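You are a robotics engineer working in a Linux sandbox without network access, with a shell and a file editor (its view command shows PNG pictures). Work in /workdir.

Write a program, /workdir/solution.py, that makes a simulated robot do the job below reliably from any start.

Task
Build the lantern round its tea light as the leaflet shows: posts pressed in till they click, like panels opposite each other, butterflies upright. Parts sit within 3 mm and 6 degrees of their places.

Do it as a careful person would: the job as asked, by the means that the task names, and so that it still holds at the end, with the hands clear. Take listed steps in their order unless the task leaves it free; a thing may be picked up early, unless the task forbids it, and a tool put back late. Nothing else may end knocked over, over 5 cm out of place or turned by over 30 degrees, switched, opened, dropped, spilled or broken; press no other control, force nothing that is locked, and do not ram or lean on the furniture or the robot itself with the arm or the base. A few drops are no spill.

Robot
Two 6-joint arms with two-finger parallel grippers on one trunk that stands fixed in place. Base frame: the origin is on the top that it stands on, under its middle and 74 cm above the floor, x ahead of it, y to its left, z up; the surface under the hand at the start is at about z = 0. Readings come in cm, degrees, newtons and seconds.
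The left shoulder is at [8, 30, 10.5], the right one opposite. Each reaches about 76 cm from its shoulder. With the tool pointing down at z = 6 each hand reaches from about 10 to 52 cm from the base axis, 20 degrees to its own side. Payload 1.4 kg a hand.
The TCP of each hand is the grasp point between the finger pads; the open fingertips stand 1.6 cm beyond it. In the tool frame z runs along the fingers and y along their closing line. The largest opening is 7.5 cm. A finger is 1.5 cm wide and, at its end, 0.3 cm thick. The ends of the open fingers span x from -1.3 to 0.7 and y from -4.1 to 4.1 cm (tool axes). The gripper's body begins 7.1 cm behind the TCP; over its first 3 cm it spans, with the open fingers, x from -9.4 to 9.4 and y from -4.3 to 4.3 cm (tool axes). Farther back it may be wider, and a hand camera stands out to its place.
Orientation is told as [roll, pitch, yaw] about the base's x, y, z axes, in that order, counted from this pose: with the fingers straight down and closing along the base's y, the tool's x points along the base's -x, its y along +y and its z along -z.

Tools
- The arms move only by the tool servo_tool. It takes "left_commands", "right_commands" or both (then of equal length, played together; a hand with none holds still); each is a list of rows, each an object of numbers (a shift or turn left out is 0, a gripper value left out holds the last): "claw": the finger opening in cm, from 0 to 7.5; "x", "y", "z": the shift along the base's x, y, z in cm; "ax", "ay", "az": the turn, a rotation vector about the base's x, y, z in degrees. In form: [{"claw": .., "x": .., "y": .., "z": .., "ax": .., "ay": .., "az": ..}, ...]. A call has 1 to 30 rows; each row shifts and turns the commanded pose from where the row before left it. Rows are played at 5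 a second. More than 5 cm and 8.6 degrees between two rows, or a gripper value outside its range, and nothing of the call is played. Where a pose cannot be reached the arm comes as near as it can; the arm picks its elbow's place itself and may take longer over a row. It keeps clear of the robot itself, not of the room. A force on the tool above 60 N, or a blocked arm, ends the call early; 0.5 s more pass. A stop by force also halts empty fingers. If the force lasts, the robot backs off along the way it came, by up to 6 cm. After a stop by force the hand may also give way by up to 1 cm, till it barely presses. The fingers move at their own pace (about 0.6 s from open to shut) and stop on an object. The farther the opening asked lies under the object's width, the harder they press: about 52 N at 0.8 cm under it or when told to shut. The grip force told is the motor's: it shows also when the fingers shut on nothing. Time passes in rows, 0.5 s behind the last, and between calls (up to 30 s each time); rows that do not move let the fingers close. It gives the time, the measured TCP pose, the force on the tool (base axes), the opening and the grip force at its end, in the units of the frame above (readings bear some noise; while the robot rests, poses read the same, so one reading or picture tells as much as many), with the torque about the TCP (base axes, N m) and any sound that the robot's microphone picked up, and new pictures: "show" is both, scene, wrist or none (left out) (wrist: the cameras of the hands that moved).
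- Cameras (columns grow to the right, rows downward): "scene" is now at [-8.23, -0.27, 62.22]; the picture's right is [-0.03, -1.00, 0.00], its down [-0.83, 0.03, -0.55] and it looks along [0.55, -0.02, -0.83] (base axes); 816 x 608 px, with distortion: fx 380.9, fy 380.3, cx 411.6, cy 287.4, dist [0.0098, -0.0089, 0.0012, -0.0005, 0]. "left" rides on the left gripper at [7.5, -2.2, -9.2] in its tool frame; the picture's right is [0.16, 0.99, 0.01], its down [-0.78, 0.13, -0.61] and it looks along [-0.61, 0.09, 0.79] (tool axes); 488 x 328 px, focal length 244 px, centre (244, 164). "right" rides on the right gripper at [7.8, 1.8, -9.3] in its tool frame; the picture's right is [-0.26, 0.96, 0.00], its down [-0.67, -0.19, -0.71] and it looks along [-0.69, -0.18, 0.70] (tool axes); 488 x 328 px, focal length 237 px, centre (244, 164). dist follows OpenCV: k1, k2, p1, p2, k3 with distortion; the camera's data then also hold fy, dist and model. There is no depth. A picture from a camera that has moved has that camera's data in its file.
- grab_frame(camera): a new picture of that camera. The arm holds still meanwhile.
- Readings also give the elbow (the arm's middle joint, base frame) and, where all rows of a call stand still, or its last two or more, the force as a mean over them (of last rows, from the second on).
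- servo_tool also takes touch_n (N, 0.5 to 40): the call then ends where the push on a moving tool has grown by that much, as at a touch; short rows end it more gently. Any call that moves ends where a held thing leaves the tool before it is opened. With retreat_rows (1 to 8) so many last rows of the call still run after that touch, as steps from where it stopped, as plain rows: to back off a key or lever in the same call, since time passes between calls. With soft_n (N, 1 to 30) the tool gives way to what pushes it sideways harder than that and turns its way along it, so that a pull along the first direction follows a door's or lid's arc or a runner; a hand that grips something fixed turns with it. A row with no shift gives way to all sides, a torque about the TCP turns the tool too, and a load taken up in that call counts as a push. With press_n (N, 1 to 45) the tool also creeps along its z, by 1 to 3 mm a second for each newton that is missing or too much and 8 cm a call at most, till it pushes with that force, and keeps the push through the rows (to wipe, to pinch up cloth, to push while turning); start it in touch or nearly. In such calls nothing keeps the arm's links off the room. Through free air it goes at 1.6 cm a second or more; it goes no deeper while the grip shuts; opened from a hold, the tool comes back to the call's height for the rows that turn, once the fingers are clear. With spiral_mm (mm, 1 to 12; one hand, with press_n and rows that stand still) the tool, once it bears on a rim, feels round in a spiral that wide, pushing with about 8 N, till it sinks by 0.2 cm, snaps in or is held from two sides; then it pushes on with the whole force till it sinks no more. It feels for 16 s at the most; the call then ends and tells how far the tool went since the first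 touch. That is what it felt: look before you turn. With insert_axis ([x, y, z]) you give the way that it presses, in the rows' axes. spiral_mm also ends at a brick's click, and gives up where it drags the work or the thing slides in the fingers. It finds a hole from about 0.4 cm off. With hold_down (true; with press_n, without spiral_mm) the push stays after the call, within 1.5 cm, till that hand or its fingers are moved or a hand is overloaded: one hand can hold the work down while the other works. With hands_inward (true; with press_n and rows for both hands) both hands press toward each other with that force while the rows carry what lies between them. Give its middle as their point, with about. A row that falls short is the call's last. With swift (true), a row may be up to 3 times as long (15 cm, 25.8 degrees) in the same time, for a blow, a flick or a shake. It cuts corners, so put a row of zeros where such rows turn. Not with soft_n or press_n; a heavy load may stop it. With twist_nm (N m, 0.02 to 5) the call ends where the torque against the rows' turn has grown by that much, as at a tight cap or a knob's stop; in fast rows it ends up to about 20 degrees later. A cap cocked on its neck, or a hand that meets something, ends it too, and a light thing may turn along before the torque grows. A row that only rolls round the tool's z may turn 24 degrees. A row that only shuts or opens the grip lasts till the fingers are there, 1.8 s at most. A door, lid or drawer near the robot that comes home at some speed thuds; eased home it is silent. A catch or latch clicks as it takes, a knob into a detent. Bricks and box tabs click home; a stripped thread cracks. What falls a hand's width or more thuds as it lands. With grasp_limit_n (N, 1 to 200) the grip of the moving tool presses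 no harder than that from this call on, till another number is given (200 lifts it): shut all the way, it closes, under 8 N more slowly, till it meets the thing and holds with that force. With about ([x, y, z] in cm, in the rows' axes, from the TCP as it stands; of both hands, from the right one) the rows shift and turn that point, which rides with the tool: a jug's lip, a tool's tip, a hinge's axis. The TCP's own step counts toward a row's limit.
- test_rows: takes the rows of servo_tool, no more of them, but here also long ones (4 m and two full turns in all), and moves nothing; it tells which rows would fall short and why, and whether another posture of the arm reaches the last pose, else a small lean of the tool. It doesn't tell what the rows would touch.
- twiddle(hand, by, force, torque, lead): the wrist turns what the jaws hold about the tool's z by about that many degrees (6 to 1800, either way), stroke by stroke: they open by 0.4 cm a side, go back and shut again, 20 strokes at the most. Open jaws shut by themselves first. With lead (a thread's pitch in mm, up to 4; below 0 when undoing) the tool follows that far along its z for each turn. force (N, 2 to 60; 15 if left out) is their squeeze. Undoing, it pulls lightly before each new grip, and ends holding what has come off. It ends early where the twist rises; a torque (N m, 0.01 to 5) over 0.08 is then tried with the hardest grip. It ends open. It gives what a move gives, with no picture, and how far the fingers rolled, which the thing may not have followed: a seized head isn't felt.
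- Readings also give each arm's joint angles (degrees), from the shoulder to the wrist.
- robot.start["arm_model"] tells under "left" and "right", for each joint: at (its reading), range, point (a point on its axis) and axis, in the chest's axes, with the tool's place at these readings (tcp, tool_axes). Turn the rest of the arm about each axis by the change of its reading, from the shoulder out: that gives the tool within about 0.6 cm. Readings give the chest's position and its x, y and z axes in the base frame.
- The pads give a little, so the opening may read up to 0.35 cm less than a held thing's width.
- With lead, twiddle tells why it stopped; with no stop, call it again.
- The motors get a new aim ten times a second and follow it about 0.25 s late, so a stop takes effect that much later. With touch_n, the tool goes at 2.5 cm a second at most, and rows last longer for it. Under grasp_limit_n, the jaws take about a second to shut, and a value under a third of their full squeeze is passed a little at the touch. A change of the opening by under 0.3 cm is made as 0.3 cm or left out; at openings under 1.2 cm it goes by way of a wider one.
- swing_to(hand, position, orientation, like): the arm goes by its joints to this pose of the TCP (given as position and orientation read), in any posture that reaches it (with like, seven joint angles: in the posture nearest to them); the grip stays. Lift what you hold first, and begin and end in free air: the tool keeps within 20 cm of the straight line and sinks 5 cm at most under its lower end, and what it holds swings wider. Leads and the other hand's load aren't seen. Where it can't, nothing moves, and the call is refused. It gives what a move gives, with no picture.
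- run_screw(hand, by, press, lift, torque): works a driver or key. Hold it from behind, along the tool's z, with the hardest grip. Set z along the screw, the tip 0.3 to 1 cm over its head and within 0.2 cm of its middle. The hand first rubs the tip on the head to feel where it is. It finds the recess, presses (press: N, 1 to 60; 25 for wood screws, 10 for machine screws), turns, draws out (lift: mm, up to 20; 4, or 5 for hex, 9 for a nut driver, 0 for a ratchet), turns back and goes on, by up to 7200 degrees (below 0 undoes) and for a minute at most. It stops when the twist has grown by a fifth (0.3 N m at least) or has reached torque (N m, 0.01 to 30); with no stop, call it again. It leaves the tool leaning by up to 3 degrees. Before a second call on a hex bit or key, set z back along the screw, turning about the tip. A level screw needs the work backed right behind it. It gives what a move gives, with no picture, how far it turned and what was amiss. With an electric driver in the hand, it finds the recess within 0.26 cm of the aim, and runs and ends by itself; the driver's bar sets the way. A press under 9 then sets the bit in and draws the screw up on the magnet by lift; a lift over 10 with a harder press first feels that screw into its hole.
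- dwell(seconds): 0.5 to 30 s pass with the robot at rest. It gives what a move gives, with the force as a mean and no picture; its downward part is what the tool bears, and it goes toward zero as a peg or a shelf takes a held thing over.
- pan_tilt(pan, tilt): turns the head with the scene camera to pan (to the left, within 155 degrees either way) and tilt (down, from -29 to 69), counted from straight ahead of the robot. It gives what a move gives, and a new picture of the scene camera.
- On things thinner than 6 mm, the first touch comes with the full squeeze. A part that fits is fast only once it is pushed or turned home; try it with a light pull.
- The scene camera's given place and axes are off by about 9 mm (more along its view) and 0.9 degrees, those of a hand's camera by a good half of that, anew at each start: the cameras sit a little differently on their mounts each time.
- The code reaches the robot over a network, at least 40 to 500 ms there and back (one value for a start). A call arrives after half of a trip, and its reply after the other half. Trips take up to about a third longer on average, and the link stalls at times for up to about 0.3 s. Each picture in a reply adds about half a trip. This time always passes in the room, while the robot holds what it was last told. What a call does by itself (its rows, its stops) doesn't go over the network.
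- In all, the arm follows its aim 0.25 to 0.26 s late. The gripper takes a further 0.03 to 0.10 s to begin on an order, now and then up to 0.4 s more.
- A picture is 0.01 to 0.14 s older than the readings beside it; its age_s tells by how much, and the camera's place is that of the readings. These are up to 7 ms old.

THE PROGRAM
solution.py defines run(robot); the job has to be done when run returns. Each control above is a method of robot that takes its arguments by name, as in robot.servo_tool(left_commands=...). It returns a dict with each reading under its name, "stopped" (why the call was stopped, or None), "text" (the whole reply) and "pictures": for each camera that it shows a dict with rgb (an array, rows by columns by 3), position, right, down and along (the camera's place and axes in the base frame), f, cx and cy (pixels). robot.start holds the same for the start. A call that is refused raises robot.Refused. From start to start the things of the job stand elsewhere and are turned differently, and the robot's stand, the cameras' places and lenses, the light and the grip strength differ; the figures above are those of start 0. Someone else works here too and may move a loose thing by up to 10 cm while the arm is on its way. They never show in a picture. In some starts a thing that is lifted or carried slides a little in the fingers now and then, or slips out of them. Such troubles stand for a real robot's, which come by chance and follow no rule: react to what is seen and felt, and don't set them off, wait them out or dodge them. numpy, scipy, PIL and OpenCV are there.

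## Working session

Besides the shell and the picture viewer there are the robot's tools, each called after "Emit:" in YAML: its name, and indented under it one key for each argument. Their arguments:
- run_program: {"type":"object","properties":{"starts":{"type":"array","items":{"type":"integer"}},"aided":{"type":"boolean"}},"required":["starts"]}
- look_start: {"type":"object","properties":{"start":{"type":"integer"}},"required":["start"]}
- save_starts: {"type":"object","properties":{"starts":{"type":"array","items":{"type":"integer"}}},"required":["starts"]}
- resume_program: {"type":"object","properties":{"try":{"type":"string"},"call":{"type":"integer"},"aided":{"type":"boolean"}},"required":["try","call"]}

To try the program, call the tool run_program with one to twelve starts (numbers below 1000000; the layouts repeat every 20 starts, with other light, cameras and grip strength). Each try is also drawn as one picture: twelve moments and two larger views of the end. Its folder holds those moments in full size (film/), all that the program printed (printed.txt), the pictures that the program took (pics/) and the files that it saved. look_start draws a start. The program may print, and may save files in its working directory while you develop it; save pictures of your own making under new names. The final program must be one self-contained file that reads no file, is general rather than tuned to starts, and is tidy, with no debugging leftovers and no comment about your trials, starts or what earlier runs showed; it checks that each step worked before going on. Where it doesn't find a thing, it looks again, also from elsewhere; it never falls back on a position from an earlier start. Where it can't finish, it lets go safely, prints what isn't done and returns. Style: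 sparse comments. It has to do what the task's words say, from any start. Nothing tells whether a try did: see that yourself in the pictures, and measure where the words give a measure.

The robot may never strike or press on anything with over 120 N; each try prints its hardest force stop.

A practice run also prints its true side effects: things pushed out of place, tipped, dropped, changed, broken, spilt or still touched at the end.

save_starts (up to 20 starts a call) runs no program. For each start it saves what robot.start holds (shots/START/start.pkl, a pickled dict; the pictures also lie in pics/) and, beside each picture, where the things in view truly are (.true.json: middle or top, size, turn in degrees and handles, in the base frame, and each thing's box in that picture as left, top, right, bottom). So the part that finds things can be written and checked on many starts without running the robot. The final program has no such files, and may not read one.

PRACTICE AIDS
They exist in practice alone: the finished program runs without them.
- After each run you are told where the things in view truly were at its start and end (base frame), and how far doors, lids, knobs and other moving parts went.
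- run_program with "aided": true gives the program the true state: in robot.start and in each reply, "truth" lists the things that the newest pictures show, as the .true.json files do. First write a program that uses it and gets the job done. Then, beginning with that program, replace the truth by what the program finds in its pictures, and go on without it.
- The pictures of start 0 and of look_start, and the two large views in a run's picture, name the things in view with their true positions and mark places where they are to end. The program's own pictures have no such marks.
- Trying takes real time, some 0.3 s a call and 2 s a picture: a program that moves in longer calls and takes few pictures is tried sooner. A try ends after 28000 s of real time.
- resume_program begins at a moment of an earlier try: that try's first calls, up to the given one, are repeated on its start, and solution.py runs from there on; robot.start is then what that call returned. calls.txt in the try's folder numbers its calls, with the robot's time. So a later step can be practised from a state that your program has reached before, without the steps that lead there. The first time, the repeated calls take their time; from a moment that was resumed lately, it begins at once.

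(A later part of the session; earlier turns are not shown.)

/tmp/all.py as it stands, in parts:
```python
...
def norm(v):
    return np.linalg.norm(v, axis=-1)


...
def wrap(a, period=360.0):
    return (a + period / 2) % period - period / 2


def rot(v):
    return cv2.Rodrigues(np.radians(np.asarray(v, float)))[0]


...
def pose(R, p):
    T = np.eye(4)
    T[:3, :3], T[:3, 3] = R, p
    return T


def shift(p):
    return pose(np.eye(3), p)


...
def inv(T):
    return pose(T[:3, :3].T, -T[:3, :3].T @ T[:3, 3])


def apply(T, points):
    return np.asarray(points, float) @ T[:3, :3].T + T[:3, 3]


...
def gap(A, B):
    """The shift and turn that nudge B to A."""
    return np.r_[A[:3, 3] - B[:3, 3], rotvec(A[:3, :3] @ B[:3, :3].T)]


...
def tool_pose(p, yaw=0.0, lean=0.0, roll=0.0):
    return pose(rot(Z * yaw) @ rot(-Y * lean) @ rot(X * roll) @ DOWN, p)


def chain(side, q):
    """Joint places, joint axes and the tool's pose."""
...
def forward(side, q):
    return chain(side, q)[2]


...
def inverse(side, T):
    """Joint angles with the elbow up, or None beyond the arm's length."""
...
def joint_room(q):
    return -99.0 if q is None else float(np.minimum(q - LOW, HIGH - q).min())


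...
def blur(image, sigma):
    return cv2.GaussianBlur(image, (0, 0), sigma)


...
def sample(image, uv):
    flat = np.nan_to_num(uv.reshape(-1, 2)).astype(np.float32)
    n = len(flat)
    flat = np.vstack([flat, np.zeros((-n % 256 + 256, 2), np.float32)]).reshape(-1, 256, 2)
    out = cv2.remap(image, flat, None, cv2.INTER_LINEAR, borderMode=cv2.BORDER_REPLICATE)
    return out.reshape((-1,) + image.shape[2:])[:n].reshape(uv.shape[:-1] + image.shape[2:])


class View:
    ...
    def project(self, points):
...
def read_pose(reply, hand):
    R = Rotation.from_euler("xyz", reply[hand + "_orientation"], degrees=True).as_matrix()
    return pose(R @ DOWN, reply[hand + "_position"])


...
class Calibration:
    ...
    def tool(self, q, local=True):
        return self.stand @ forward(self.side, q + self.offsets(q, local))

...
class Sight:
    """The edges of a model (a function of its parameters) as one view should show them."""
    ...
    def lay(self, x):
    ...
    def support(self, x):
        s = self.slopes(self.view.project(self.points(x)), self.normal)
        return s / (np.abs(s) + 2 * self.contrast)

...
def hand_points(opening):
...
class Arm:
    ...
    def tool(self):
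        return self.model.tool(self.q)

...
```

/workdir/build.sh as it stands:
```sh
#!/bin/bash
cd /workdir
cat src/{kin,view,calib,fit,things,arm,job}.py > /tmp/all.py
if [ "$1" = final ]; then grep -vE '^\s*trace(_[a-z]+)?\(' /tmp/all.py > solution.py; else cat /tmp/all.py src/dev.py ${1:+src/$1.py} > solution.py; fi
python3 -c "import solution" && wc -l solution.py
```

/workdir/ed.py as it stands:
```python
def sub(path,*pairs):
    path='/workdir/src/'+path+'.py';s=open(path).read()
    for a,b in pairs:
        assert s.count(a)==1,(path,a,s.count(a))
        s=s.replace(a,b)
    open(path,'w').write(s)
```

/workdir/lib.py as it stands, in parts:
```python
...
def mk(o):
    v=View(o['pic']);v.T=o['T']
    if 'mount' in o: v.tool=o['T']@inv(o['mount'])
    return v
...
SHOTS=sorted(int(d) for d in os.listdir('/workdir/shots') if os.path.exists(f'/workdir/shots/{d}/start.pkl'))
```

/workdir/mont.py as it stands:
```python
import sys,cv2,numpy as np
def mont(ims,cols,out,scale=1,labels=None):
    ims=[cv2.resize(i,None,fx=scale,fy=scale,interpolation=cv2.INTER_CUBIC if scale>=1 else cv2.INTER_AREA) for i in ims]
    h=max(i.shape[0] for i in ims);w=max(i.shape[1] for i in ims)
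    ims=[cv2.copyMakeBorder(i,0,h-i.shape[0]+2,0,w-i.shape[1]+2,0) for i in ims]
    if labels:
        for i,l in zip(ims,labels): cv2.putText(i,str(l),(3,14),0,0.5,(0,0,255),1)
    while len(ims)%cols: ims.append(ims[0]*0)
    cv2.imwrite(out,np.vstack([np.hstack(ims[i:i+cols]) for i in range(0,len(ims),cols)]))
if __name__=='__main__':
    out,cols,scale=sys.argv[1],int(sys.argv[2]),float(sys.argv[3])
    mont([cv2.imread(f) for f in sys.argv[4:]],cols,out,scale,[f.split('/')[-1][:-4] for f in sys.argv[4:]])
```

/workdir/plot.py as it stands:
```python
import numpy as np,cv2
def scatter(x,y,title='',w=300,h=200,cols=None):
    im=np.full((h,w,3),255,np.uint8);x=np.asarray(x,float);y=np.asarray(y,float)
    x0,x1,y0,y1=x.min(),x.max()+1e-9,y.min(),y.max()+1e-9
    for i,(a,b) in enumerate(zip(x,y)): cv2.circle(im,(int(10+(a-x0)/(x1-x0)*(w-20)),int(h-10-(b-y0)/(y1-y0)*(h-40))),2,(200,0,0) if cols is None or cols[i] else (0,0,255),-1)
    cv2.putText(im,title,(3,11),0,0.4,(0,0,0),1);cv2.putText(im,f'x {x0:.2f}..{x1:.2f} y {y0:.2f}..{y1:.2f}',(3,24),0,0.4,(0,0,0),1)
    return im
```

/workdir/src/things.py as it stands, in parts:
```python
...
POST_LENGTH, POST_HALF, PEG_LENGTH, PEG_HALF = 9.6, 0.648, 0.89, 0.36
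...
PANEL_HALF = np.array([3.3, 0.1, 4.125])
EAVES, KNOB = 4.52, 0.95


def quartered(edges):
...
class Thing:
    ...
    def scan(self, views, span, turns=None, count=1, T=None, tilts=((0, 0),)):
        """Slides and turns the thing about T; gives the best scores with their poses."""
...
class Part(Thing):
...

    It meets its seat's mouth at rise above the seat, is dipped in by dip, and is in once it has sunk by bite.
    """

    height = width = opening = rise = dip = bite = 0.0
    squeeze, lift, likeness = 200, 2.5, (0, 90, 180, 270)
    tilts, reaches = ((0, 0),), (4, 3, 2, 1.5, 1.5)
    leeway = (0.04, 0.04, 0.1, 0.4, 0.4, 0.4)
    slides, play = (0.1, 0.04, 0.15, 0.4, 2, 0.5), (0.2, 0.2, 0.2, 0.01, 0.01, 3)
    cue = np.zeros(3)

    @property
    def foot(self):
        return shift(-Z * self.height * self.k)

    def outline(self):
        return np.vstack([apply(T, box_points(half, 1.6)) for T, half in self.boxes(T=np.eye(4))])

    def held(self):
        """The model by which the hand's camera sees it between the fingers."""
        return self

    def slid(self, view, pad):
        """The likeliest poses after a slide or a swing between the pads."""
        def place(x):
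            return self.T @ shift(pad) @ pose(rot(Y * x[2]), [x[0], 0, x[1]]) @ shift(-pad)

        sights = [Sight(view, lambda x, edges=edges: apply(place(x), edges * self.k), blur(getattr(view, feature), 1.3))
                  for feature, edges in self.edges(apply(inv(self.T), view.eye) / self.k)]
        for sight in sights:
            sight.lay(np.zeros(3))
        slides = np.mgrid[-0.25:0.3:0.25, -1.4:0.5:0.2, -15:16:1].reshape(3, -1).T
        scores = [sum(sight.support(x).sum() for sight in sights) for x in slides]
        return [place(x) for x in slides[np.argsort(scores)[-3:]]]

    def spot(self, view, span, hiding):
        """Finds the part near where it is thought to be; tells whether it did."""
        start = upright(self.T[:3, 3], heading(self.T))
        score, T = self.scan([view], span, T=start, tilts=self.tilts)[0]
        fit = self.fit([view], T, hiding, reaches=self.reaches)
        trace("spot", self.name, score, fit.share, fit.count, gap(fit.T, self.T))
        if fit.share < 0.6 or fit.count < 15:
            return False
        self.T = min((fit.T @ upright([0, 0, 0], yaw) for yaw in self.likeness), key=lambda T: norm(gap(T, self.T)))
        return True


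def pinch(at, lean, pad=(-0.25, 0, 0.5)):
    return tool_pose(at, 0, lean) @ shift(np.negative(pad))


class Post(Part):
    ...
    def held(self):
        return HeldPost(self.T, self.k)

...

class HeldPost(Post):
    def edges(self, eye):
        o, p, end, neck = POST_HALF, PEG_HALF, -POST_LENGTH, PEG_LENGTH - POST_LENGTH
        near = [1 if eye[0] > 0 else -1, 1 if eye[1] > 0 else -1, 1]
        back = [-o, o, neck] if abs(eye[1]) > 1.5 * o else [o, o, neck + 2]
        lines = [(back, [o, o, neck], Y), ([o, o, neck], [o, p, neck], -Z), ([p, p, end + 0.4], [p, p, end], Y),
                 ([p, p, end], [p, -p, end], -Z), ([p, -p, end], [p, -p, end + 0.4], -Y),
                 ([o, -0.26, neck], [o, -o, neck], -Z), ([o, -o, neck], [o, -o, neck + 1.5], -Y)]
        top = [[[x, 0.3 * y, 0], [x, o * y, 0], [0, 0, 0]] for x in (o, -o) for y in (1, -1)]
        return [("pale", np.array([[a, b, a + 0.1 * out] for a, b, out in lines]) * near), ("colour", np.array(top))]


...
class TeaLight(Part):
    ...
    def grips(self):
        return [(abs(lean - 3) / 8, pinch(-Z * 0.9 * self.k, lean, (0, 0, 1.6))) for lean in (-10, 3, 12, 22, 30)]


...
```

```bash
cd /workdir && python3 - <<'E'
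from lib import *
ims=[]
for s in (5,8):
    st=pickle.load(open(f'shots/{s}/start.pkl','rb'));im=st['pictures']['scene']['rgb'][120:500,130:780,::-1];ims.append(cv2.resize(im,None,fx=1.2,fy=1.2,interpolation=cv2.INTER_CUBIC))
cv2.imwrite('v/a.png',np.hstack(ims))
for s in SHOTS:
    T=json.load(open(f'shots/{s}/pics/000_scene.true.json'))['things']
    t=[t for t in T if t['name'].endswith('light')]
    if s<20 or s%20 in (5,8): print(s,[(x['centre'],round(float(norm(np.array(x['centre'][:2])-[6,-30])),1)) for x in t],T[0]['centre'],round(wrap(T[0]['yaw'],90)),[(x['centre'][:2],x['yaw']) for x in T if x['name'].endswith('rack')])
E
```

```text
0 [([24.7, -16.5, 1.8], 23.1)] [24.5, -2.5, 0.9] -6 [([29.8, 16.9], -92.0)]
1 [([22.8, -21.6, 1.3], 18.8)] [20.6, -10.6, 0.5] -15 [([17.9, 12.3], -78.0)]
2 [([25.4, -19.1, 1.7], 22.3)] [28.0, -1.0, 0.9] 39 [([29.1, 15.9], -91.0)]
3 [([38.5, -26.0, 1.2], 32.7)] [22.8, -1.1, 0.4] 16 [([24.8, 17.2], -78.0)]
4 [([21.9, -18.1, 1.0], 19.9)] [25.4, 0.4, 0.1] 9 [([32.5, 16.0], -113.0)]
5 [([14.5, -29.9, 1.3], 8.5)] [20.5, -12.8, 0.3] -13 [([27.5, 9.7], -99.0)]
6 [([15.8, -15.4, 0.9], 17.6)] [22.6, -3.8, 0.0] 39 [([27.8, 12.7], -103.0)]
7 [([23.4, -27.6, 1.4], 17.6)] [30.5, -13.5, 0.6] 11 [([33.4, 6.0], -114.0)]
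8 [([15.3, -32.4, 1.7], 9.6)] [17.4, -9.8, 0.8] 3 [([22.2, 9.9], -103.0)]
9 [([27.1, -25.8, 1.4], 21.5)] [26.3, -6.1, 0.4] -13 [([32.9, 11.9], -107.0)]
10 [([20.4, -18.6, 1.2], 18.4)] [29.3, 1.1, 0.4] -29 [([31.1, 20.4], -101.0)]
11 [([22.4, -32.1, 1.7], 16.5)] [29.4, -3.9, 0.9] -25 [([18.8, 13.4], -80.0)]
12 [([27.7, -22.5, 1.6], 23.0)] [27.0, -9.3, 0.6] -18 [([30.1, 7.6], -95.0)]
13 [([33.3, -20.4, 1.5], 28.9)] [27.4, -2.8, 0.6] 14 [([27.3, 21.5], -67.0)]
14 [([28.0, -17.4, 1.0], 25.4)] [28.0, -4.9, 0.0] 11 [([22.8, 10.6], -75.0)]
15 [([19.9, -21.6, 1.2], 16.2)] [28.2, -2.7, 0.3] -2 [([24.1, 11.5], -78.0)]
16 [([25.6, -20.9, 1.1], 21.6)] [31.3, -6.5, 0.2] 41 [([32.5, 14.9], -88.0)]
17 [([25.7, -25.0, 1.2], 20.3)] [24.5, -0.2, 0.4] -30 [([29.9, 18.1], -93.0)]
19 [([18.2, -26.8, 1.0], 12.6)] [25.6, -2.0, 0.1] 41 [([28.1, 13.7], -104.0)]
25 [([14.5, -29.9, 1.3], 8.5)] [20.5, -12.8, 0.3] -13 [([27.5, 9.7], -99.0)]
28 [([15.3, -32.4, 1.7], 9.6)] [17.4, -9.8, 0.8] 3 [([22.2, 9.9], -103.0)]
45 [([14.5, -29.9, 1.3], 8.5)] [20.5, -12.8, 0.3] -13 [([27.5, 9.7], -99.0)]
48 [([15.3, -32.4, 1.7], 9.6)] [17.4, -9.8, 0.8] 3 [([22.2, 9.9], -103.0)]
```

View /workdir/v/a.png

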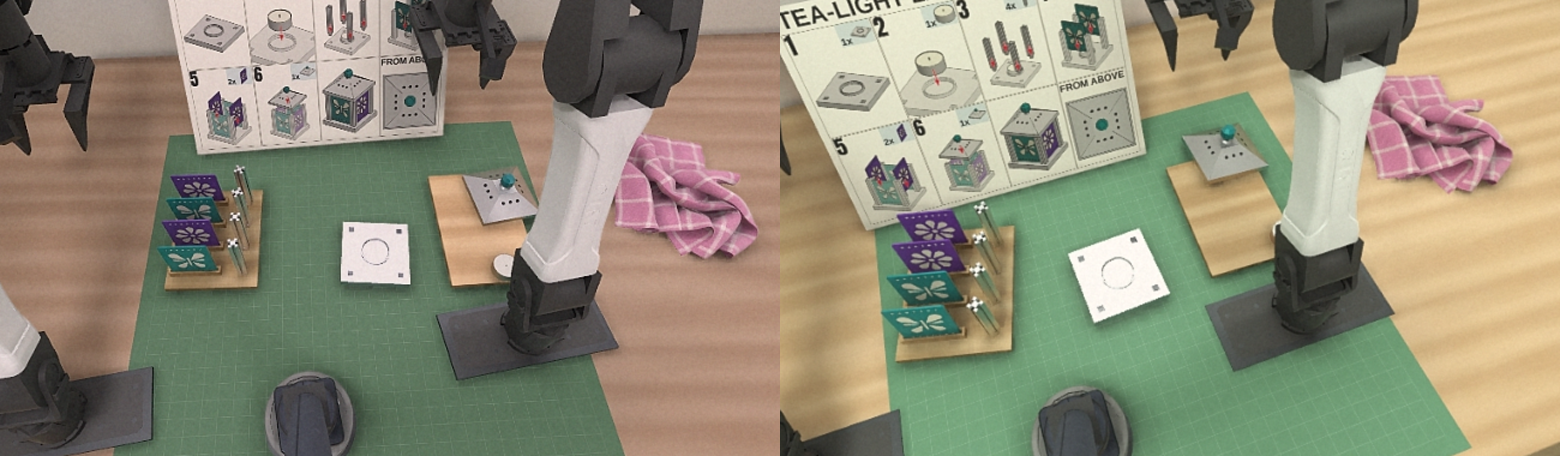

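```bash
cd /workdir && cat > src/ex4.py <<'E'

def run(robot):
    f=open('out.txt','w');side=-1;q0=inverse(side,read_pose(robot.start,'right'));res=[]
    for p in ([14.5,-29.9,1.1],[17.5,-30,1.1]):
      for yaw in range(0,121,20):
        for lean in (-40,-30,-20,-10,0,10):
          for roll in (0,10,20):
            T=tool_pose(p,yaw,lean,-roll)@shift([0,0,-1.6]);q=inverse(side,T)
            if joint_room(q)<1: continue
            far=inverse(side,shift([12,0,6])@T);mid=inverse(side,shift([4,0,2])@T)
            way=[*np.linspace(q0,far,12),*np.linspace(far,mid,6)[1:],*np.linspace(mid,q,8)[1:]]
            rows=[dict(zip(("x","y","z","ax","ay","az","claw"),map(float,[*gap(forward(side,b),forward(side,a)),5.2]))) for a,b in zip(way,way[1:])]
            try: t=robot.test_rows(right_commands=rows)['text']
            except robot.Refused as e: t='REF '+str(e)
            print(p[0],yaw,lean,roll,q.round(),t.replace('\n',' '),file=f,flush=True);res.append((p,yaw,lean,roll,q,t))
    pickle.dump(res,open('res.pkl','wb'))
E
./build.sh ex4
```

```text
1668 solution.py
```

Emit:
run_program:
  starts: [5]
  aided: true

```text
start 5: the program ran to its end; ended at 19 s after 248 calls; force stops 0; side effects: none; picture: runs/014_start5/film.png
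truly, at the start (base frame, cm): square lantern base middle [20.5, -12.8, 0.3], turned 77.0 degrees; teal butterfly panel middle [22.1, 12.8, 4.4], turned -99.0 degrees; purple flower panel middle [25.9, 12.2, 4.4], turned -99.0 degrees; teal butterfly panel middle [29.6, 11.6, 4.4], turned -99.0 degrees; purple flower panel middle [33.4, 11.0, 4.4], turned -99.0 degrees; white wax tea light middle [14.5, -29.9, 1.3], turned -19.0 degrees; lantern roof middle [26.3, -34.0, 3.2], turned 91.0 degrees; grooved post middle [21.1, 6.2, 4.4], turned 178.0 degrees; grooved post middle [24.9, 5.6, 4.4], turned -12.0 degrees; grooved post middle [28.7, 5.0, 4.4], turned -161.0 degrees; grooved post middle [32.6, 4.4, 4.4], turned -116.0 degrees; roof board middle [22.1, -29.5, 0.0], turned -97.0 degrees; lantern leaflet middle [51.9, -9.6, 12.6], turned -95.0 degrees; panel rack middle [27.5, 9.7, 0.5], turned -99.0 degrees; pink napkin middle [20.7, -61.1, 1.0], its own corners [[16.5, -63.6, -0.5], [12.2, -56.8, -0.5], [18.7, -49.7, -0.5], [30.3, -71.3, -0.5]], 32% lying open
truly, at the end (base frame, cm): square lantern base middle [20.5, -12.8, 0.3], turned 77.0 degrees; teal butterfly panel middle [22.1, 12.8, 4.4], turned -99.0 degrees; purple flower panel middle [25.9, 12.2, 4.4], turned -99.0 degrees; teal butterfly panel middle [29.6, 11.6, 4.4], turned -99.0 degrees; purple flower panel middle [33.4, 11.0, 4.4], turned -99.0 degrees; white wax tea light middle [14.5, -29.9, 1.3], turned -19.0 degrees; lantern roof middle [26.3, -34.0, 3.2], turned 91.0 degrees; grooved post middle [21.1, 6.2, 4.4], turned 178.0 degrees; grooved post middle [24.9, 5.6, 4.4], turned -12.0 degrees; grooved post middle [28.7, 5.0, 4.4], turned -161.0 degrees; grooved post middle [32.6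, 4.4, 4.4], turned -116.0 degrees; roof board middle [22.1, -29.5, 0.0], turned -97.0 degrees; lantern leaflet middle [51.9, -9.6, 12.6], turned -95.0 degrees; panel rack middle [27.5, 9.7, 0.5], turned -99.0 degrees; pink napkin middle [20.7, -61.1, 1.0], its own corners [[16.5, -63.6, -0.5], [12.2, -56.8, -0.5], [18.7, -49.7, -0.5], [30.3, -71.3, -0.5]], 32% lying open
```

```bash
cd /workdir && d=$(ls -d runs/*_start5 | tail -1); wc -l $d/out.txt; cut -c1-330 $d/out.txt | awk 'NR%14==1' | head -8
```

```text
248 runs/014_start5/out.txt
14.5 0 -40 0 [  0.  18. 130.  72.  90.   0.] right hand would fall short: row 6, 7, 8, 9, 10, 11 (row 6: joint 4 at its end (1 is at the shoulder); short by 1.1 cm and 4.0 degrees; another posture of the arm reaches the last pose)
14.5 0 0 20 [ 26. -22. 148.  63. 108.  28.] right hand would fall short: row 18, 19, 20, 21, 22, 23 (row 18: the arm would meet the robot's body; short by 0.3 cm and 0.0 degrees; no clear posture reaches the last pose from here; it does with the tool turned by [-15.0, 0.0, 0.0] degrees about the base axes)
14.5 20 -10 10 [ 21. -18. 146.  62. 100.   1.] right hand would fall short: row 16, 17, 18, 19, 20, 21, 22, 23 (row 16: the arm would meet the robot's body; short by 1.5 cm and 0.0 degrees; no clear posture reaches the last pose from here)
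14.5 40 -20 0 [ 22.  -7. 142.  64.  96. -17.] right hand would fall short: row 19, 20, 21, 22, 23 (row 19: the arm would meet the robot's body; short by 0.6 cm and 0.0 degrees; no clear posture reaches the last pose from here; it does with the tool turned by [-19.0, 23.0, 0.0] degrees about the base axes)
14.5 60 -40 20 [ 57.  11. 142.  65. 112.  -3.] right hand would fall short: row 17, 18, 19, 20, 21, 22, 23 (row 17: the arm would meet the robot's body; short by 0.6 cm and 0.0 degrees; no clear posture reaches the last pose from here; it does with the tool turned by [-11.0, 20.0, -19.0] degrees about the base axes)
14.5 60 10 10 [ 23. -57. 157.  66.  92. -36.] right hand would fall short: row 16, 17, 18, 19, 20, 21, 22, 23 (row 16: the arm would meet the robot's body; short by 1.8 cm and 0.0 degrees; no clear posture reaches the last pose from here)
14.5 80 0 0 [ 26. -39. 153.  66.  90. -54.] right hand would fall short: row 16, 17, 18, 19, 20, 21, 22, 23 (row 16: the arm would meet the robot's body; short by 0.7 cm and 0.0 degrees; no clear posture reaches the last pose from here)
14.5 100 -20 20 [ 86. -33. 160.  68. 114. -14.] right hand would fall short: row 15, 16, 17, 18, 19, 20, 21, 22, 23 (row 15: the arm would meet the robot's body; short by 1.3 cm and 0.0 degrees; no clear posture reaches the last pose from here)
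```

```bash
cd /workdir && cat > a3.py <<'E'
from lib import *
import re
R=pickle.load(open('runs/014_start5/res.pkl','rb'));side=-1;D=[]
q0=np.array([0.5,25.4,73.6,81.6,89.2,-0.3])
for x in (14.5,17.5):
    print(x,'ok:',[(y,l,r) for p,y,l,r,q,t in R if p[0]==x and ('fall short' not in t or 'another posture of the arm reaches' in t)])
for p,yaw,lean,roll,q,t in R:
    T=forward(side,q);far=inverse(side,shift([12,0,6])@T);mid=inverse(side,shift([4,0,2])@T)
    way=[*np.linspace(q0,far,12),*np.linspace(far,mid,6)[1:],*np.linspace(mid,q,8)[1:]]
    m=re.search(r"\(row (\d+): the arm would meet the robot's body; short by ([\d.]+)",t)
    if m:
        i=int(m.group(1))+1;a,b=way[i-1],way[i];d=norm(gap(forward(side,a),forward(side,b))[:3]);qq=b+(a-b)*min(1,float(m.group(2))/d)
        places,_,T=chain(side,qq);pts=apply(T,hand_points(5.2))
        trunk=np.vstack([np.linspace(places[1], places[2], 20)[:-2], places[0] - Z * 3, places[0] - Z * 8]);dd=norm(pts[:,None]-trunk);k,j=np.unravel_index(dd.argmin(),dd.shape)
        D.append((yaw,lean,roll,round(dd.min(),1),j,hand_points(5.2)[k].round().tolist(),round(apply(T,[0,0,1.6])[0],1)))
for d in D[::7]: print(*d)
print(set(re.sub(r'[\d.,\-\[\]]+ ?','',t) for *_,t in R))
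E
python3 a3.py
```

```text
14.5 ok: [(0, -40, 0), (0, -40, 10), (0, -40, 20), (0, -30, 10), (0, -30, 20), (0, -20, 20), (20, -40, 0), (20, -40, 10), (40, -40, 0)]
17.5 ok: [(0, -40, 0), (0, -40, 10), (0, -40, 20), (0, -30, 0), (0, -30, 10), (0, -30, 20), (0, -20, 0), (0, -20, 10), (0, -20, 20), (0, -10, 20), (20, -40, 0), (20, -40, 10), (20, -40, 20), (20, -30, 0), (20, -30, 10), (20, -30, 20), (40, -40, 0), (40, -40, 10), (40, -40, 20), (40, -30, 0), (40, -30, 10), (60, -40, 0), (60, -40, 10), (60, -30, 0), (60, -20, 0), (60, -10, 0), (80, -40, 0), (80, -40, 10), (80, -30, 0), (80, -30, 10), (80, -20, 0)]Traceback (most recent call last):
  File "/workdir/a3.py", line 12, in <module>
    i=int(m.group(1))+1;a,b=way[i-1],way[i];d=norm(gap(forward(side,a),forward(side,b))[:3]);qq=b+(a-b)*min(1,float(m.group(2))/d)
                                     ~~~^^^
IndexError: list index out of range
```

```bash
cd /workdir && sed -i 's/i=int(m.group(1))+1/i=int(m.group(1))/; /ok:/d; /^for x in/d' a3.py && python3 a3.py && sed -i 's/D\[::7\]/[d for d in D if d[0]==0 or d[1]<=-30 and d[0]<=40]/; /^print(set/d' a3.py && echo && python3 a3.py
```

```text
0 -20 0 2.9 2 [9.0, 0.0, -7.0] 16.7
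0 0 20 0.7 1 [9.0, -3.0, -7.0] 17.6
20 -20 0 3.0 5 [11.0, 5.0, -10.0] 17.3
20 0 10 3.6 4 [11.0, 2.0, -10.0] 21.6
40 -30 0 1.3 5 [11.0, 5.0, -10.0] 15.7
40 -10 10 2.1 4 [11.0, 5.0, -10.0] 20.1
40 10 20 2.6 2 [11.0, 5.0, -10.0] 23.9
60 -20 0 3.2 3 [8.0, 5.0, -10.0] 16.1
60 0 10 4.3 0 [5.0, 4.0, -7.0] 19.0
80 -40 20 2.4 6 [11.0, 5.0, -12.0] 18.8
80 -10 0 6.1 0 [1.0, 5.0, -6.0] 18.5
80 10 10 6.4 0 [1.0, 5.0, -6.0] 20.6
100 -30 20 5.1 0 [1.0, 5.0, -10.0] 20.6
100 0 0 6.2 0 [-3.0, 5.0, -6.0] 19.2
120 -40 10 6.7 0 [-3.0, 5.0, -10.0] 23.0
120 -20 20 5.6 0 [-6.0, 5.0, -10.0] 23.5
120 10 0 6.1 0 [-7.0, 5.0, -6.0] 20.3
0 10 10 2.5 2 [11.0, -2.0, -10.0] 22.3
20 -10 20 3.6 3 [11.0, 2.0, -10.0] 21.2
40 -30 20 2.3 4 [11.0, 5.0, -10.0] 18.6
40 0 0 3.2 0 [8.0, 4.0, -7.0] 19.2
60 -30 10 2.4 6 [11.0, 5.0, -12.0] 18.1
60 0 10 3.4 0 [4.0, 5.0, -10.0] 18.6
80 -20 10 4.7 1 [4.0, 5.0, -10.0] 18.6
80 0 20 4.7 0 [1.0, 5.0, -10.0] 20.8
100 -30 0 6.0 2 [4.0, 5.0, -10.0] 18.3
100 -10 10 5.9 0 [-3.0, 5.0, -10.0] 20.3
100 10 20 6.2 0 [-3.0, 5.0, -10.0] 22.2
120 -20 0 6.4 0 [-6.0, 5.0, -10.0] 20.9
120 0 10 6.7 0 [-7.0, 5.0, -6.0] 22.8
{'every row is in reach', 'right hand would fall short: row (row : joint at its end (is at the shoulder); short by cm and degrees; another posture of the arm reaches the last pose)', "right hand would fall short: row (row : the arm would meet the robot's body; short by cm and degrees; no clear posture reaches the last pose from here)", 'right hand would fall short: row (row : joint at its end (is at the shoulder); short by cm and degrees; no clear posture reaches the last pose from here; it does with the tool turned by degrees about the base axes)', "right hand would fall short: row (row : the arm would meet the robot's body; short by cm and degrees; no clear posture reaches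 the last pose from here; it does with the tool turned by degrees about the base axes)"}

0 -20 0 2.9 2 [9.0, 0.0, -7.0] 16.7
0 -20 10 2.0 4 [11.0, -2.0, -10.0] 16.0
0 -10 0 3.1 4 [11.0, -2.0, -10.0] 18.5
0 -10 10 1.8 4 [11.0, -2.0, -10.0] 17.6
0 -10 20 0.6 1 [9.0, -3.0, -7.0] 15.6
0 0 0 3.6 4 [11.0, -2.0, -10.0] 20.6
0 0 10 1.9 3 [11.0, -2.0, -10.0] 19.3
0 0 20 0.7 1 [9.0, -3.0, -7.0] 17.6
0 10 0 3.7 3 [11.0, -2.0, -10.0] 22.4
0 10 10 2.1 2 [11.0, -2.0, -10.0] 21.1
0 10 20 0.7 3 [11.0, -5.0, -10.0] 19.7
20 -30 0 2.8 5 [11.0, 2.0, -10.0] 15.7
20 -30 10 2.7 5 [11.0, 2.0, -10.0] 16.1
20 -30 20 3.1 5 [11.0, 2.0, -10.0] 16.5
40 -40 10 2.2 3 [9.0, 4.0, -7.0] 15.4
40 -40 20 2.5 3 [9.0, 4.0, -7.0] 16.5
40 -30 0 1.3 5 [11.0, 5.0, -10.0] 15.7
40 -30 10 1.8 5 [11.0, 5.0, -10.0] 17.1
40 -30 20 2.3 4 [11.0, 5.0, -10.0] 18.2
0 -10 0 3.7 3 [11.0, -2.0, -10.0] 19.5
0 -10 10 2.1 3 [11.0, -2.0, -10.0] 18.3
0 0 0 3.8 3 [11.0, -2.0, -10.0] 21.4
0 0 10 2.3 2 [11.0, -2.0, -10.0] 20.2
0 0 20 1.2 3 [11.0, -5.0, -10.0] 18.6
0 10 0 3.7 2 [11.0, -2.0, -10.0] 23.0
0 10 10 2.5 2 [11.0, -2.0, -10.0] 22.3
0 10 20 1.3 4 [11.0, -5.0, -12.0] 20.9
40 -30 20 2.3 4 [11.0, 5.0, -10.0] 18.6
```

```bash
cd /workdir && python3 - <<'E'
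from ed import sub
sub('things',
('''EAVES, KNOB = 4.52, 0.95
''','''EAVES, KNOB = 4.52, 0.95
PAD = np.array([-0.25, 0, 0.5])
'''),
('''    slides, play = (0.1, 0.04, 0.15, 0.4, 2, 0.5), (0.2''','''    slides, play = (0.04, 0.04, 0.2, 0.4, 2, 0.5), (0.2'''),
('''    def held(self):
        """The model by which the hand's camera sees it between the fingers."""
        return self

    def slid(self, view, pad):
        """The likeliest poses after a slide or a swing between the pads."""
        def place(x):
            return self.T @ shift(pad) @ pose(rot(Y * x[2]), [x[0], 0, x[1]]) @ shift(-pad)

        sights = [Sight(view, lambda x, edges=edges: apply(place(x), edges * self.k), blur(getattr(view, feature), 1.3))
                  for feature, edges in self.edges(apply(inv(self.T), view.eye) / self.k)]
        for sight in sights:
            sight.lay(np.zeros(3))
        slides = np.mgrid[-0.25:0.3:0.25, -1.4:0.5:0.2, -15:16:1].reshape(3, -1).T
        scores = [sum(sight.support(x).sum() for sight in sights) for x in slides]
        return [place(x) for x in slides[np.argsort(scores)[-3:]]]
''','''    def held(self):
        """The model by which the hand's camera sees it between the fingers."""
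        return self

    def pad(self, view, T):
        return apply(inv(T) @ view.tool, PAD)

    def swung(self, view):
        pad = self.pad(view, self.T)
        return [self.T @ shift(pad) @ pose(rot(Y * angle), 0) @ shift(-pad) for angle in range(-15, 16)]

    def slipped(self, view):
        return [T @ shift(Z * slide) for T in self.swung(view) for slide in np.arange(-2.1, 0.5, 0.15)]

    def settle(self, view, T, hiding):
        return self.fit([view], T, hiding, self.slides, pivot=self.pad(view, T))

    def in_hand(self, view, hiding):
        """Fits it as it hangs between the pads, where it may have slid or swung from T."""
        sights = [Sight(view, lambda T, edges=edges: apply(T, edges * self.k), blur(getattr(view, feature), 1.2))
                  for feature, edges in self.edges(apply(inv(self.T), view.eye) / self.k)]
        for sight in sights:
            sight.lay(self.T)
        starts = sorted(self.slipped(view), key=lambda T: -sum(sight.support(T).sum() for sight in sights))
        kept = self.settle(view, self.T, hiding)
        moved = max((self.settle(view, T, hiding) for T in starts[:3]), key=lambda fit: fit.share)
        return moved if moved.share > kept.share + 0.025 else kept
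'''),
('''        score, T = self.scan([view], span, T=start, tilts=self.tilts)[0]
        fit = self.fit([view], T, hiding, reaches=self.reaches)
''','''        score, T = self.scan([view], span, T=start, tilts=self.tilts)[0]
        fit = max((self.fit([view], T, hiding, reaches=self.reaches) for T in (T, self.T)), key=lambda f: f.share)
'''),
('''def pinch(at, lean, pad=(-0.25, 0, 0.5)):''','''def pinch(at, lean, pad=PAD):'''),
('''        top = [[[x, 0.3 * y, 0], [x, o * y, 0], [0, 0, 0]] for x in (o, -o) for y in (1, -1)]
        return [("pale", np.array([[a, b, a + 0.1 * out] for a, b, out in lines]) * near), ("colour", np.array(top))]
''','''        return [("pale", np.array([[a, b, a + 0.1 * out] for a, b, out in lines]) * near)]

    def crown(self, view):
        """Finds the first edge up the post's near face, which is its top; gives how far that has slid."""
        z = np.arange(self.pad(view, self.T)[2] - 0.6, 1.5, 0.015)
        face = [[[POST_HALF * self.k, s * y * self.k, 0] for y in (0.38, 0.43, 0.48, 0.53)] for s in (1, -1)]
        colours = sample(view.colour, view.project(apply(self.T, face + z[:, None, None, None] * Z))).mean(2)
        steps = norm(colours[6:] - colours[:-6]).mean(1)
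        peaks = (steps == ndimage.maximum_filter1d(steps, 9)) & (steps > max(11, 0.14 * steps.max()))
        slide = z[3 + np.argmax(peaks)] if peaks.any() else 0.0
        self.rim = np.cross(apply(self.T, [POST_HALF * self.k, 0, slide]) - view.eye, self.T[:3, 1])
        return slide

    def topped(self, view, T, way):
        """Moves T along a way till its top lies where the picture shows it."""
        return shift(way * (self.rim @ (view.eye - apply(T, X * POST_HALF * self.k))) / (self.rim @ way)) @ T

    def slipped(self, view):
        self.crown(view)
        return [self.topped(view, T, T[:3, 2]) for T in self.swung(view)]

    def settle(self, view, T, hiding):
        T = self.topped(view, T, T[:3, 2])
        fit = self.fit([view], T, hiding, (0.01, 0.04, 0.01, 0.4, 2, 0.5), pivot=self.pad(view, T))
        fit.T = self.topped(view, fit.T, (fit.T @ self.foot)[:3, 3] - view.eye)
        return fit
'''),
('''for lean in (-10, 3, 12, 22, 30)]''','''
                for lean in (-40, -36, -31, -24, -16, -7, 3, 12, 22, 30)]'''),
)
s=open('src/things.py').read().replace("(0, 0, 1.6))) \n","(0, 0, 1.6)))\n");open('src/things.py','w').write(s)
E
cat > a4.py <<'E'
from lib import *
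# crown on all in-hand post views
for r in sys.argv[1:]:
    L=pickle.load(open(f'runs/{r}/log.pkl','rb'));out=[]
    for i,o in enumerate(L):
        if not o.get('truth') or abs(o['open']-1.25)>0.2: continue
        b=[t for t in o['truth'] if t['name'].endswith('base')]
        if not b: continue
        v=mk(o);k=[t for t in o['things'] if t[0]=='Lantern'][0][3];m=HeldPost(v.tool@o['hold'],k)
        top=max(t['foot_top_z'][1] for t in o['truth'] if t['name'].endswith('post'))-b[0]['foot_top_z'][0]
        s=m.crown(v);out.append(f'{i}:{s:.2f}/{m.T[2,3]+s-top:.2f}')
    print(r,' '.join(out[:14]+out[14::4]))
E
python3 a4.py 013_start0 013_start2 013_start4
```

```text
013_start0 23:-0.26/-0.33 24:-0.38/-0.30 25:-0.38/-0.35 30:-0.36/-0.37 31:-0.42/-0.38 32:-0.39/-0.40 37:-0.49/-0.44 38:-0.20/-0.24 39:-0.23/-0.24 44:-1.51/-0.44 45:-1.47/-0.46 46:-1.46/-0.44 47:-1.47/-0.46 48:-0.99/0.02 49:-1.47/-0.47 53:-1.44/-0.44 57:-1.41/-0.41 61:-1.43/-0.43 65:-1.01/-0.54 69:-1.00/-0.53 73:-1.01/-0.55 77:-1.01/-0.56 81:-1.01/-0.56 85:-1.00/-0.56 89:-0.50/-0.10 93:-0.94/-0.54 97:-0.94/-0.54 101:-0.94/-0.52 105:-0.94/-0.55 109:-0.55/-0.02 113:-0.55/-0.03
013_start2 23:-0.59/-0.65 24:-0.59/-0.70 25:-0.59/-0.69 26:-0.58/-0.61 27:-0.59/-0.72 28:-0.59/-0.72 29:-0.59/-0.69 30:-0.59/-0.66 31:-0.59/-0.71 32:-0.59/-0.71 33:-0.59/-0.64 38:-0.51/-0.65 39:-0.42/-0.62 40:-0.42/-0.63 41:-0.42/-0.61 45:-0.40/-0.64 49:-0.40/-0.61 53:-0.41/-0.61 57:-0.41/-0.65 61:-0.41/-0.64 65:-0.42/-0.60 69:-0.42/-0.61 73:-0.42/-0.66 77:-0.42/-0.66 81:-0.42/-0.65 85:-0.41/-0.65 89:-0.41/-0.58
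013_start4 25:-0.35/-0.38 26:-0.48/-0.55 27:-0.48/-0.57 32:-0.47/-0.58 33:-0.47/-0.57 34:-0.47/-0.57 35:-0.47/-0.54 40:-0.41/-0.50 41:-0.48/-0.56 42:-0.48/-0.56 43:-0.48/-0.56 44:-0.47/-0.54 45:-0.47/-0.54 46:-0.48/-0.50 51:-0.47/-0.56 58:-0.48/-0.61 66:-0.47/-0.57 74:-0.47/-0.57 82:-0.56/-0.53 90:-0.56/-0.57 98:-0.56/-0.55 106:-0.75/-0.36 114:-0.75/-0.42 122:-0.75/-0.36 130:-0.75/-0.35 138:-0.75/-0.40 146:-0.75/-0.41
```

```bash
cd /workdir && cat > a5.py <<'E'
from lib import *
ims=[]
for r,ii in (('013_start0',(23,24,30,38,44,45)),('013_start2',(23,25,38,40)),('013_start4',(25,26,32,41))):
  L=pickle.load(open(f'runs/{r}/log.pkl','rb'))
  for i in ii:
    o=L[i];v=mk(o);k=[t for t in o['things'] if t[0]=='Lantern'][0][3];T=v.tool@o['hold']
    z,y=np.mgrid[-3.5:1.5:0.0125,-0.75:0.75:0.0145]
    im=sample(v.colour,v.project(apply(T,np.dstack([0*z+0.648*k,y,z]))))[...,::-1];im=np.clip(im*1.4,0,255).astype(np.uint8).copy();im[280,:6]=(0,0,255)
    s=HeldPost(T,k).crown(v);im[int(280+s*80),-10:]=(0,255,255);ims.append(im)
cv2.imwrite('v/a.png',np.hstack(ims))
E
python3 a5.py
```

```text
(no output)
```

View /workdir/v/a.png

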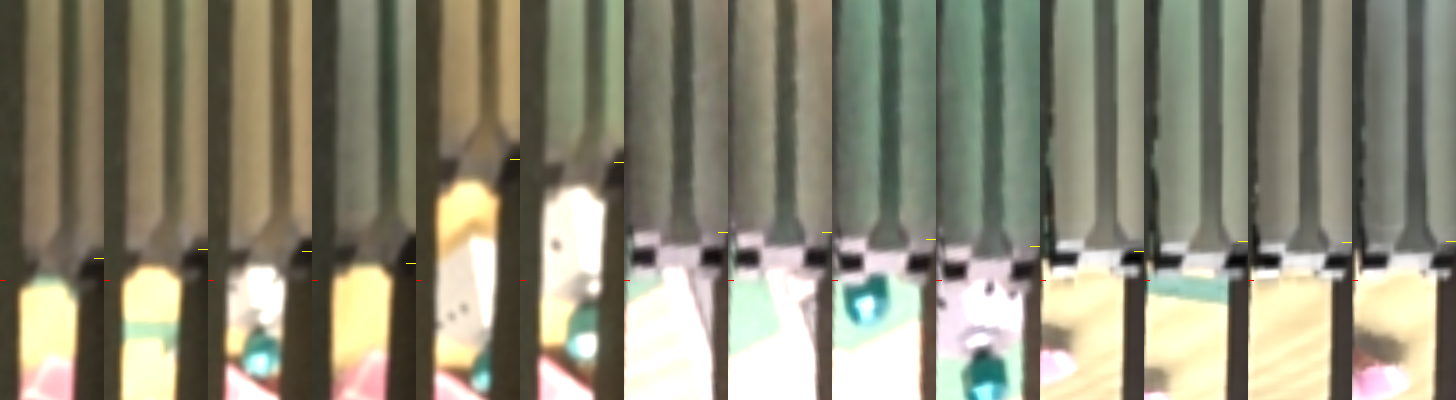

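```bash
cd /workdir && python3 - <<'E'
s=open('src/things.py').read()
a=s.index('    def crown(self, view):');b=s.index('    def slipped(self, view):\n        self.crown')
s=s[:a]+'''    def crown(self, view):
        """Finds the top by the black mouths of the grooves that face the fingers."""
        z = np.arange(self.pad(view, self.T)[2] - 0.8, 1.5, 0.015)
        strips = [[self.NOTCH + Y * s * y for y in (0.36, 0.42, 0.48)] for s in (1, -1)] + z[:, None, None, None] * Z
        light = sample(view.light, view.project(apply(self.T, strips * self.k))).mean(2)
        drops = light[:-6] - light[6:]
        notch = self.NOTCH + Z * z[3 + np.argmax(drops.min(1) + 0.1 * drops.max(1))]
        self.rim = np.cross(apply(self.T, notch * self.k) - view.eye, self.T[:3, 1])
        return self.topped(view, self.T, self.T[:3, 2])

    def topped(self, view, T, way):
        """Moves T along a way till its top lies where the picture shows it."""
        return shift(way * (self.rim @ (view.eye - apply(T, self.NOTCH * self.k))) / (self.rim @ way)) @ T

'''+s[b:]
s=s.replace('''class HeldPost(Post):
''','''class HeldPost(Post):
    NOTCH = X * -0.27

''')
open('src/things.py','w').write(s)
E
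sed -i 's/s=m.crown(v);/s=(m.crown(v)-m.T)[2,3];/' a4.py; python3 a4.py 013_start0 013_start2 013_start4
```

```text
013_start0 23:0.15/0.09 24:0.07/0.15 25:0.07/0.10 30:-0.04/-0.05 31:-0.02/0.02 32:-0.00/-0.02 37:-0.23/-0.18 38:-0.05/-0.09 39:-0.04/-0.05 44:-1.05/0.02 45:-0.98/0.04 46:-0.96/0.05 47:-0.96/0.05 48:-0.96/0.05 49:-0.99/0.01 53:-0.96/0.04 57:-0.92/0.08 61:-0.95/0.05 65:-0.74/-0.27 69:-0.58/-0.11 73:-0.58/-0.12 77:-0.74/-0.29 81:-0.58/-0.13 85:-0.57/-0.12 89:-0.67/-0.27 93:-0.69/-0.29 97:-0.67/-0.27 101:-0.52/-0.10 105:-0.65/-0.27 109:-0.74/-0.21 113:-0.56/-0.05
013_start2 23:-0.01/-0.07 24:0.00/-0.10 25:0.02/-0.08 26:0.02/-0.02 27:0.02/-0.11 28:0.02/-0.11 29:0.02/-0.08 30:0.02/-0.05 31:0.02/-0.10 32:0.02/-0.10 33:0.02/-0.03 38:0.08/-0.05 39:0.22/0.01 40:0.22/0.01 41:0.22/0.02 45:0.23/-0.00 49:0.22/0.01 53:0.23/0.03 57:0.23/-0.02 61:0.23/-0.00 65:0.22/0.03 69:0.22/0.03 73:0.22/-0.02 77:0.22/-0.02 81:0.21/-0.02 85:0.21/-0.03 89:0.21/0.04
013_start4 25:-0.04/-0.07 26:-0.02/-0.09 27:-0.02/-0.11 32:-0.01/-0.12 33:-0.01/-0.11 34:-0.01/-0.11 35:-0.01/-0.08 40:0.00/-0.09 41:-0.01/-0.08 42:-0.01/-0.08 43:-0.01/-0.08 44:-0.01/-0.08 45:-0.01/-0.08 46:-0.01/-0.03 51:-0.05/-0.15 58:-0.01/-0.13 66:0.01/-0.09 74:0.01/-0.10 82:-0.13/-0.10 90:-0.15/-0.16 98:-0.13/-0.12 106:-0.22/0.18 114:-0.22/0.12 122:-0.22/0.17 130:-0.22/0.18 138:-0.22/0.13 146:-0.22/0.12
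```

```bash
cd /workdir && python3 - <<'E'
from ed import sub
sub('things',('''        notch = self.NOTCH + Z * z[3 + np.argmax(drops.min(1) + 0.1 * drops.max(1))]
''','''        first = np.argmax(drops.min(1) + 0.1 * drops.max(1))
        beyond = light[first:first + 22].mean(1)
        notch = self.NOTCH + Z * z[first + np.argmax(beyond < beyond.min() + 0.2 * np.ptp(beyond))]
'''))
E
python3 a4.py 013_start0 013_start2 013_start4 | cut -c1-480
```

```text
013_start0 23:0.18/0.12 24:0.10/0.18 25:0.10/0.13 30:0.02/0.01 31:0.03/0.06 32:0.03/0.01 37:-0.08/-0.03 38:0.02/-0.02 39:0.02/0.01 44:-0.99/0.08 45:-0.92/0.10 46:-0.92/0.09 47:-0.92/0.09 48:-0.92/0.09 49:-0.93/0.07 53:-0.90/0.10 57:-0.89/0.11 61:-0.89/0.11 65:-0.56/-0.10 69:-0.52/-0.05 73:-0.52/-0.06 77:-0.55/-0.10 81:-0.52/-0.07 85:-0.49/-0.05 89:-0.51/-0.10 93:-0.51/-0.11 97:-0.51/-0.10 101:-0.46/-0.04 105:-0.47/-0.09 109:-0.58/-0.05 113:-0.50/0.01
013_start2 23:0.05/-0.01 24:0.05/-0.06 25:0.06/-0.03 26:0.06/0.03 27:0.06/-0.06 28:0.06/-0.07 29:0.06/-0.04 30:0.06/-0.01 31:0.08/-0.04 32:0.06/-0.06 33:0.06/0.01 38:0.13/-0.01 39:0.26/0.06 40:0.26/0.05 41:0.26/0.07 45:0.26/0.02 49:0.26/0.06 53:0.26/0.06 57:0.26/0.01 61:0.26/0.03 65:0.26/0.08 69:0.26/0.07 73:0.26/0.02 77:0.26/0.02 81:0.26/0.03 85:0.26/0.01 89:0.26/0.08
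013_start4 25:0.00/-0.02 26:0.03/-0.04 27:0.03/-0.07 32:0.03/-0.07 33:0.03/-0.07 34:0.03/-0.07 35:0.03/-0.03 40:0.05/-0.04 41:0.02/-0.05 42:0.02/-0.05 43:0.02/-0.05 44:0.02/-0.05 45:0.02/-0.05 46:0.02/0.00 51:0.02/-0.07 58:0.04/-0.09 66:0.05/-0.05 74:0.05/-0.05 82:-0.09/-0.05 90:-0.09/-0.10 98:-0.09/-0.08 106:-0.16/0.24 114:-0.17/0.16 122:-0.17/0.22 130:-0.17/0.22 138:-0.16/0.19 146:-0.17/0.17
```

```bash
cd /workdir && cat > a3.py <<'E'
from lib import *
import re
R=pickle.load(open('runs/014_start5/res.pkl','rb'));side=-1;D=[];OK=[]
q0=np.array([0.5,25.4,73.6,81.6,89.2,-0.3])
def dist(qq):
    places,_,T=chain(side,qq);h=hand_points(5.2);pts=apply(T,h[h[:,0]<1.5])
    trunk=np.vstack([np.linspace(places[1], places[2], 12)[:-2], places[0] - Z * 3, places[0] - Z * 8])
    return round(norm(pts[:,None]-trunk).min(),1),round(norm(apply(T,[7.8,1.8,-9.3])-trunk).min(),1),round(norm(apply(T,[8.5,2,-10.3])-trunk).min(),1)
for p,yaw,lean,roll,q,t in R:
    T=forward(side,q);far=inverse(side,shift([12,0,6])@T);mid=inverse(side,shift([4,0,2])@T)
    way=[*np.linspace(q0,far,12),*np.linspace(far,mid,6)[1:],*np.linspace(mid,q,8)[1:]]
    m=re.search(r"\(row (\d+): the arm would meet the robot's body; short by ([\d.]+)",t)
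    if m:
        i=int(m.group(1));a,b=way[i-1],way[i];d=norm(gap(forward(side,a),forward(side,b))[:3]);D.append((yaw,lean,roll,*dist(b+(a-b)*min(1,float(m.group(2))/d))))
    else: OK.append((yaw,lean,roll,*dist(q)))
D=np.array(D);OK=np.array(OK)
print(D[D[:,3]>6.9][::9]);print(D[D[:,3]>6.9].max(0),D[D[:,4]>8].max(0));print(OK[(OK[:,3]<7.3)|(OK[:,4]<7)])
E
python3 a3.py
```

```text
[[  0.  -20.    0.   10.5   5.5   5.4]
 [  0.   10.   10.   11.3   6.    5.9]
 [ 20.  -10.   10.   11.5   6.    5.5]
 [ 40.  -40.   20.    8.2   5.2   4.8]
 [ 40.  -10.   20.   10.7   6.5   5.9]
 [ 60.  -30.   10.    7.8   6.1   5.8]
 [  0.    0.   10.   11.6   6.1   5.9]
 [ 20.  -10.   10.   12.4   6.4   5.9]
 [ 40.  -20.    0.    9.7   6.4   6. ]
 [ 40.   10.    0.    7.2   5.9   6.1]
 [ 80.  -40.   20.    7.    6.7   6.1]]
[120.   10.   20.   13.7  15.1  15.2] [120.   10.   20.    7.7  18.7  19.5]
[[  0.  -40.    0.    8.5   6.3   6. ]
 [  0.  -40.   10.    8.3   6.6   6.4]
 [  0.  -30.    0.    8.5   5.    5. ]
 [  0.  -30.   10.    8.4   5.6   5.6]
 [  0.  -30.   20.    8.2   6.3   6.4]
 [  0.  -20.   20.    8.3   5.5   5.9]
 [ 20.  -40.    0.    7.7   5.7   5.3]
 [ 20.  -40.   10.    7.4   5.4   5.2]
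 [ 20.  -40.   20.    7.2   5.4   5.4]
 [ 40.  -40.    0.    6.7   5.2   4.9]
 [  0.  -20.    0.   11.4   6.1   5.8]
 [  0.  -20.   10.   11.2   6.6   6.4]
 [  0.  -10.   20.   10.5   6.2   6.3]
 [ 20.  -30.    0.   10.4   6.8   6.4]
 [ 20.  -30.   10.   10.3   6.4   6.1]
 [ 20.  -30.   20.   10.1   6.2   5.9]
 [ 40.  -40.   10.    9.4   6.8   6.3]
 [ 40.  -40.   20.    9.2   6.    5.6]
 [ 40.  -30.    0.    9.5   6.8   6.5]
 [ 40.  -30.   10.    9.4   5.8   5.3]
 [ 60.  -40.   10.    8.8   6.4   6. ]
 [ 60.  -10.    0.    6.6   7.5   7.5]
 [ 80.  -40.   10.    7.2   6.6   6.1]
 [ 80.  -30.    0.    6.9   8.4   8.2]
 [ 80.  -30.   10.    6.    7.    6.6]
 [ 80.  -20.    0.    6.2   9.    9. ]]
```

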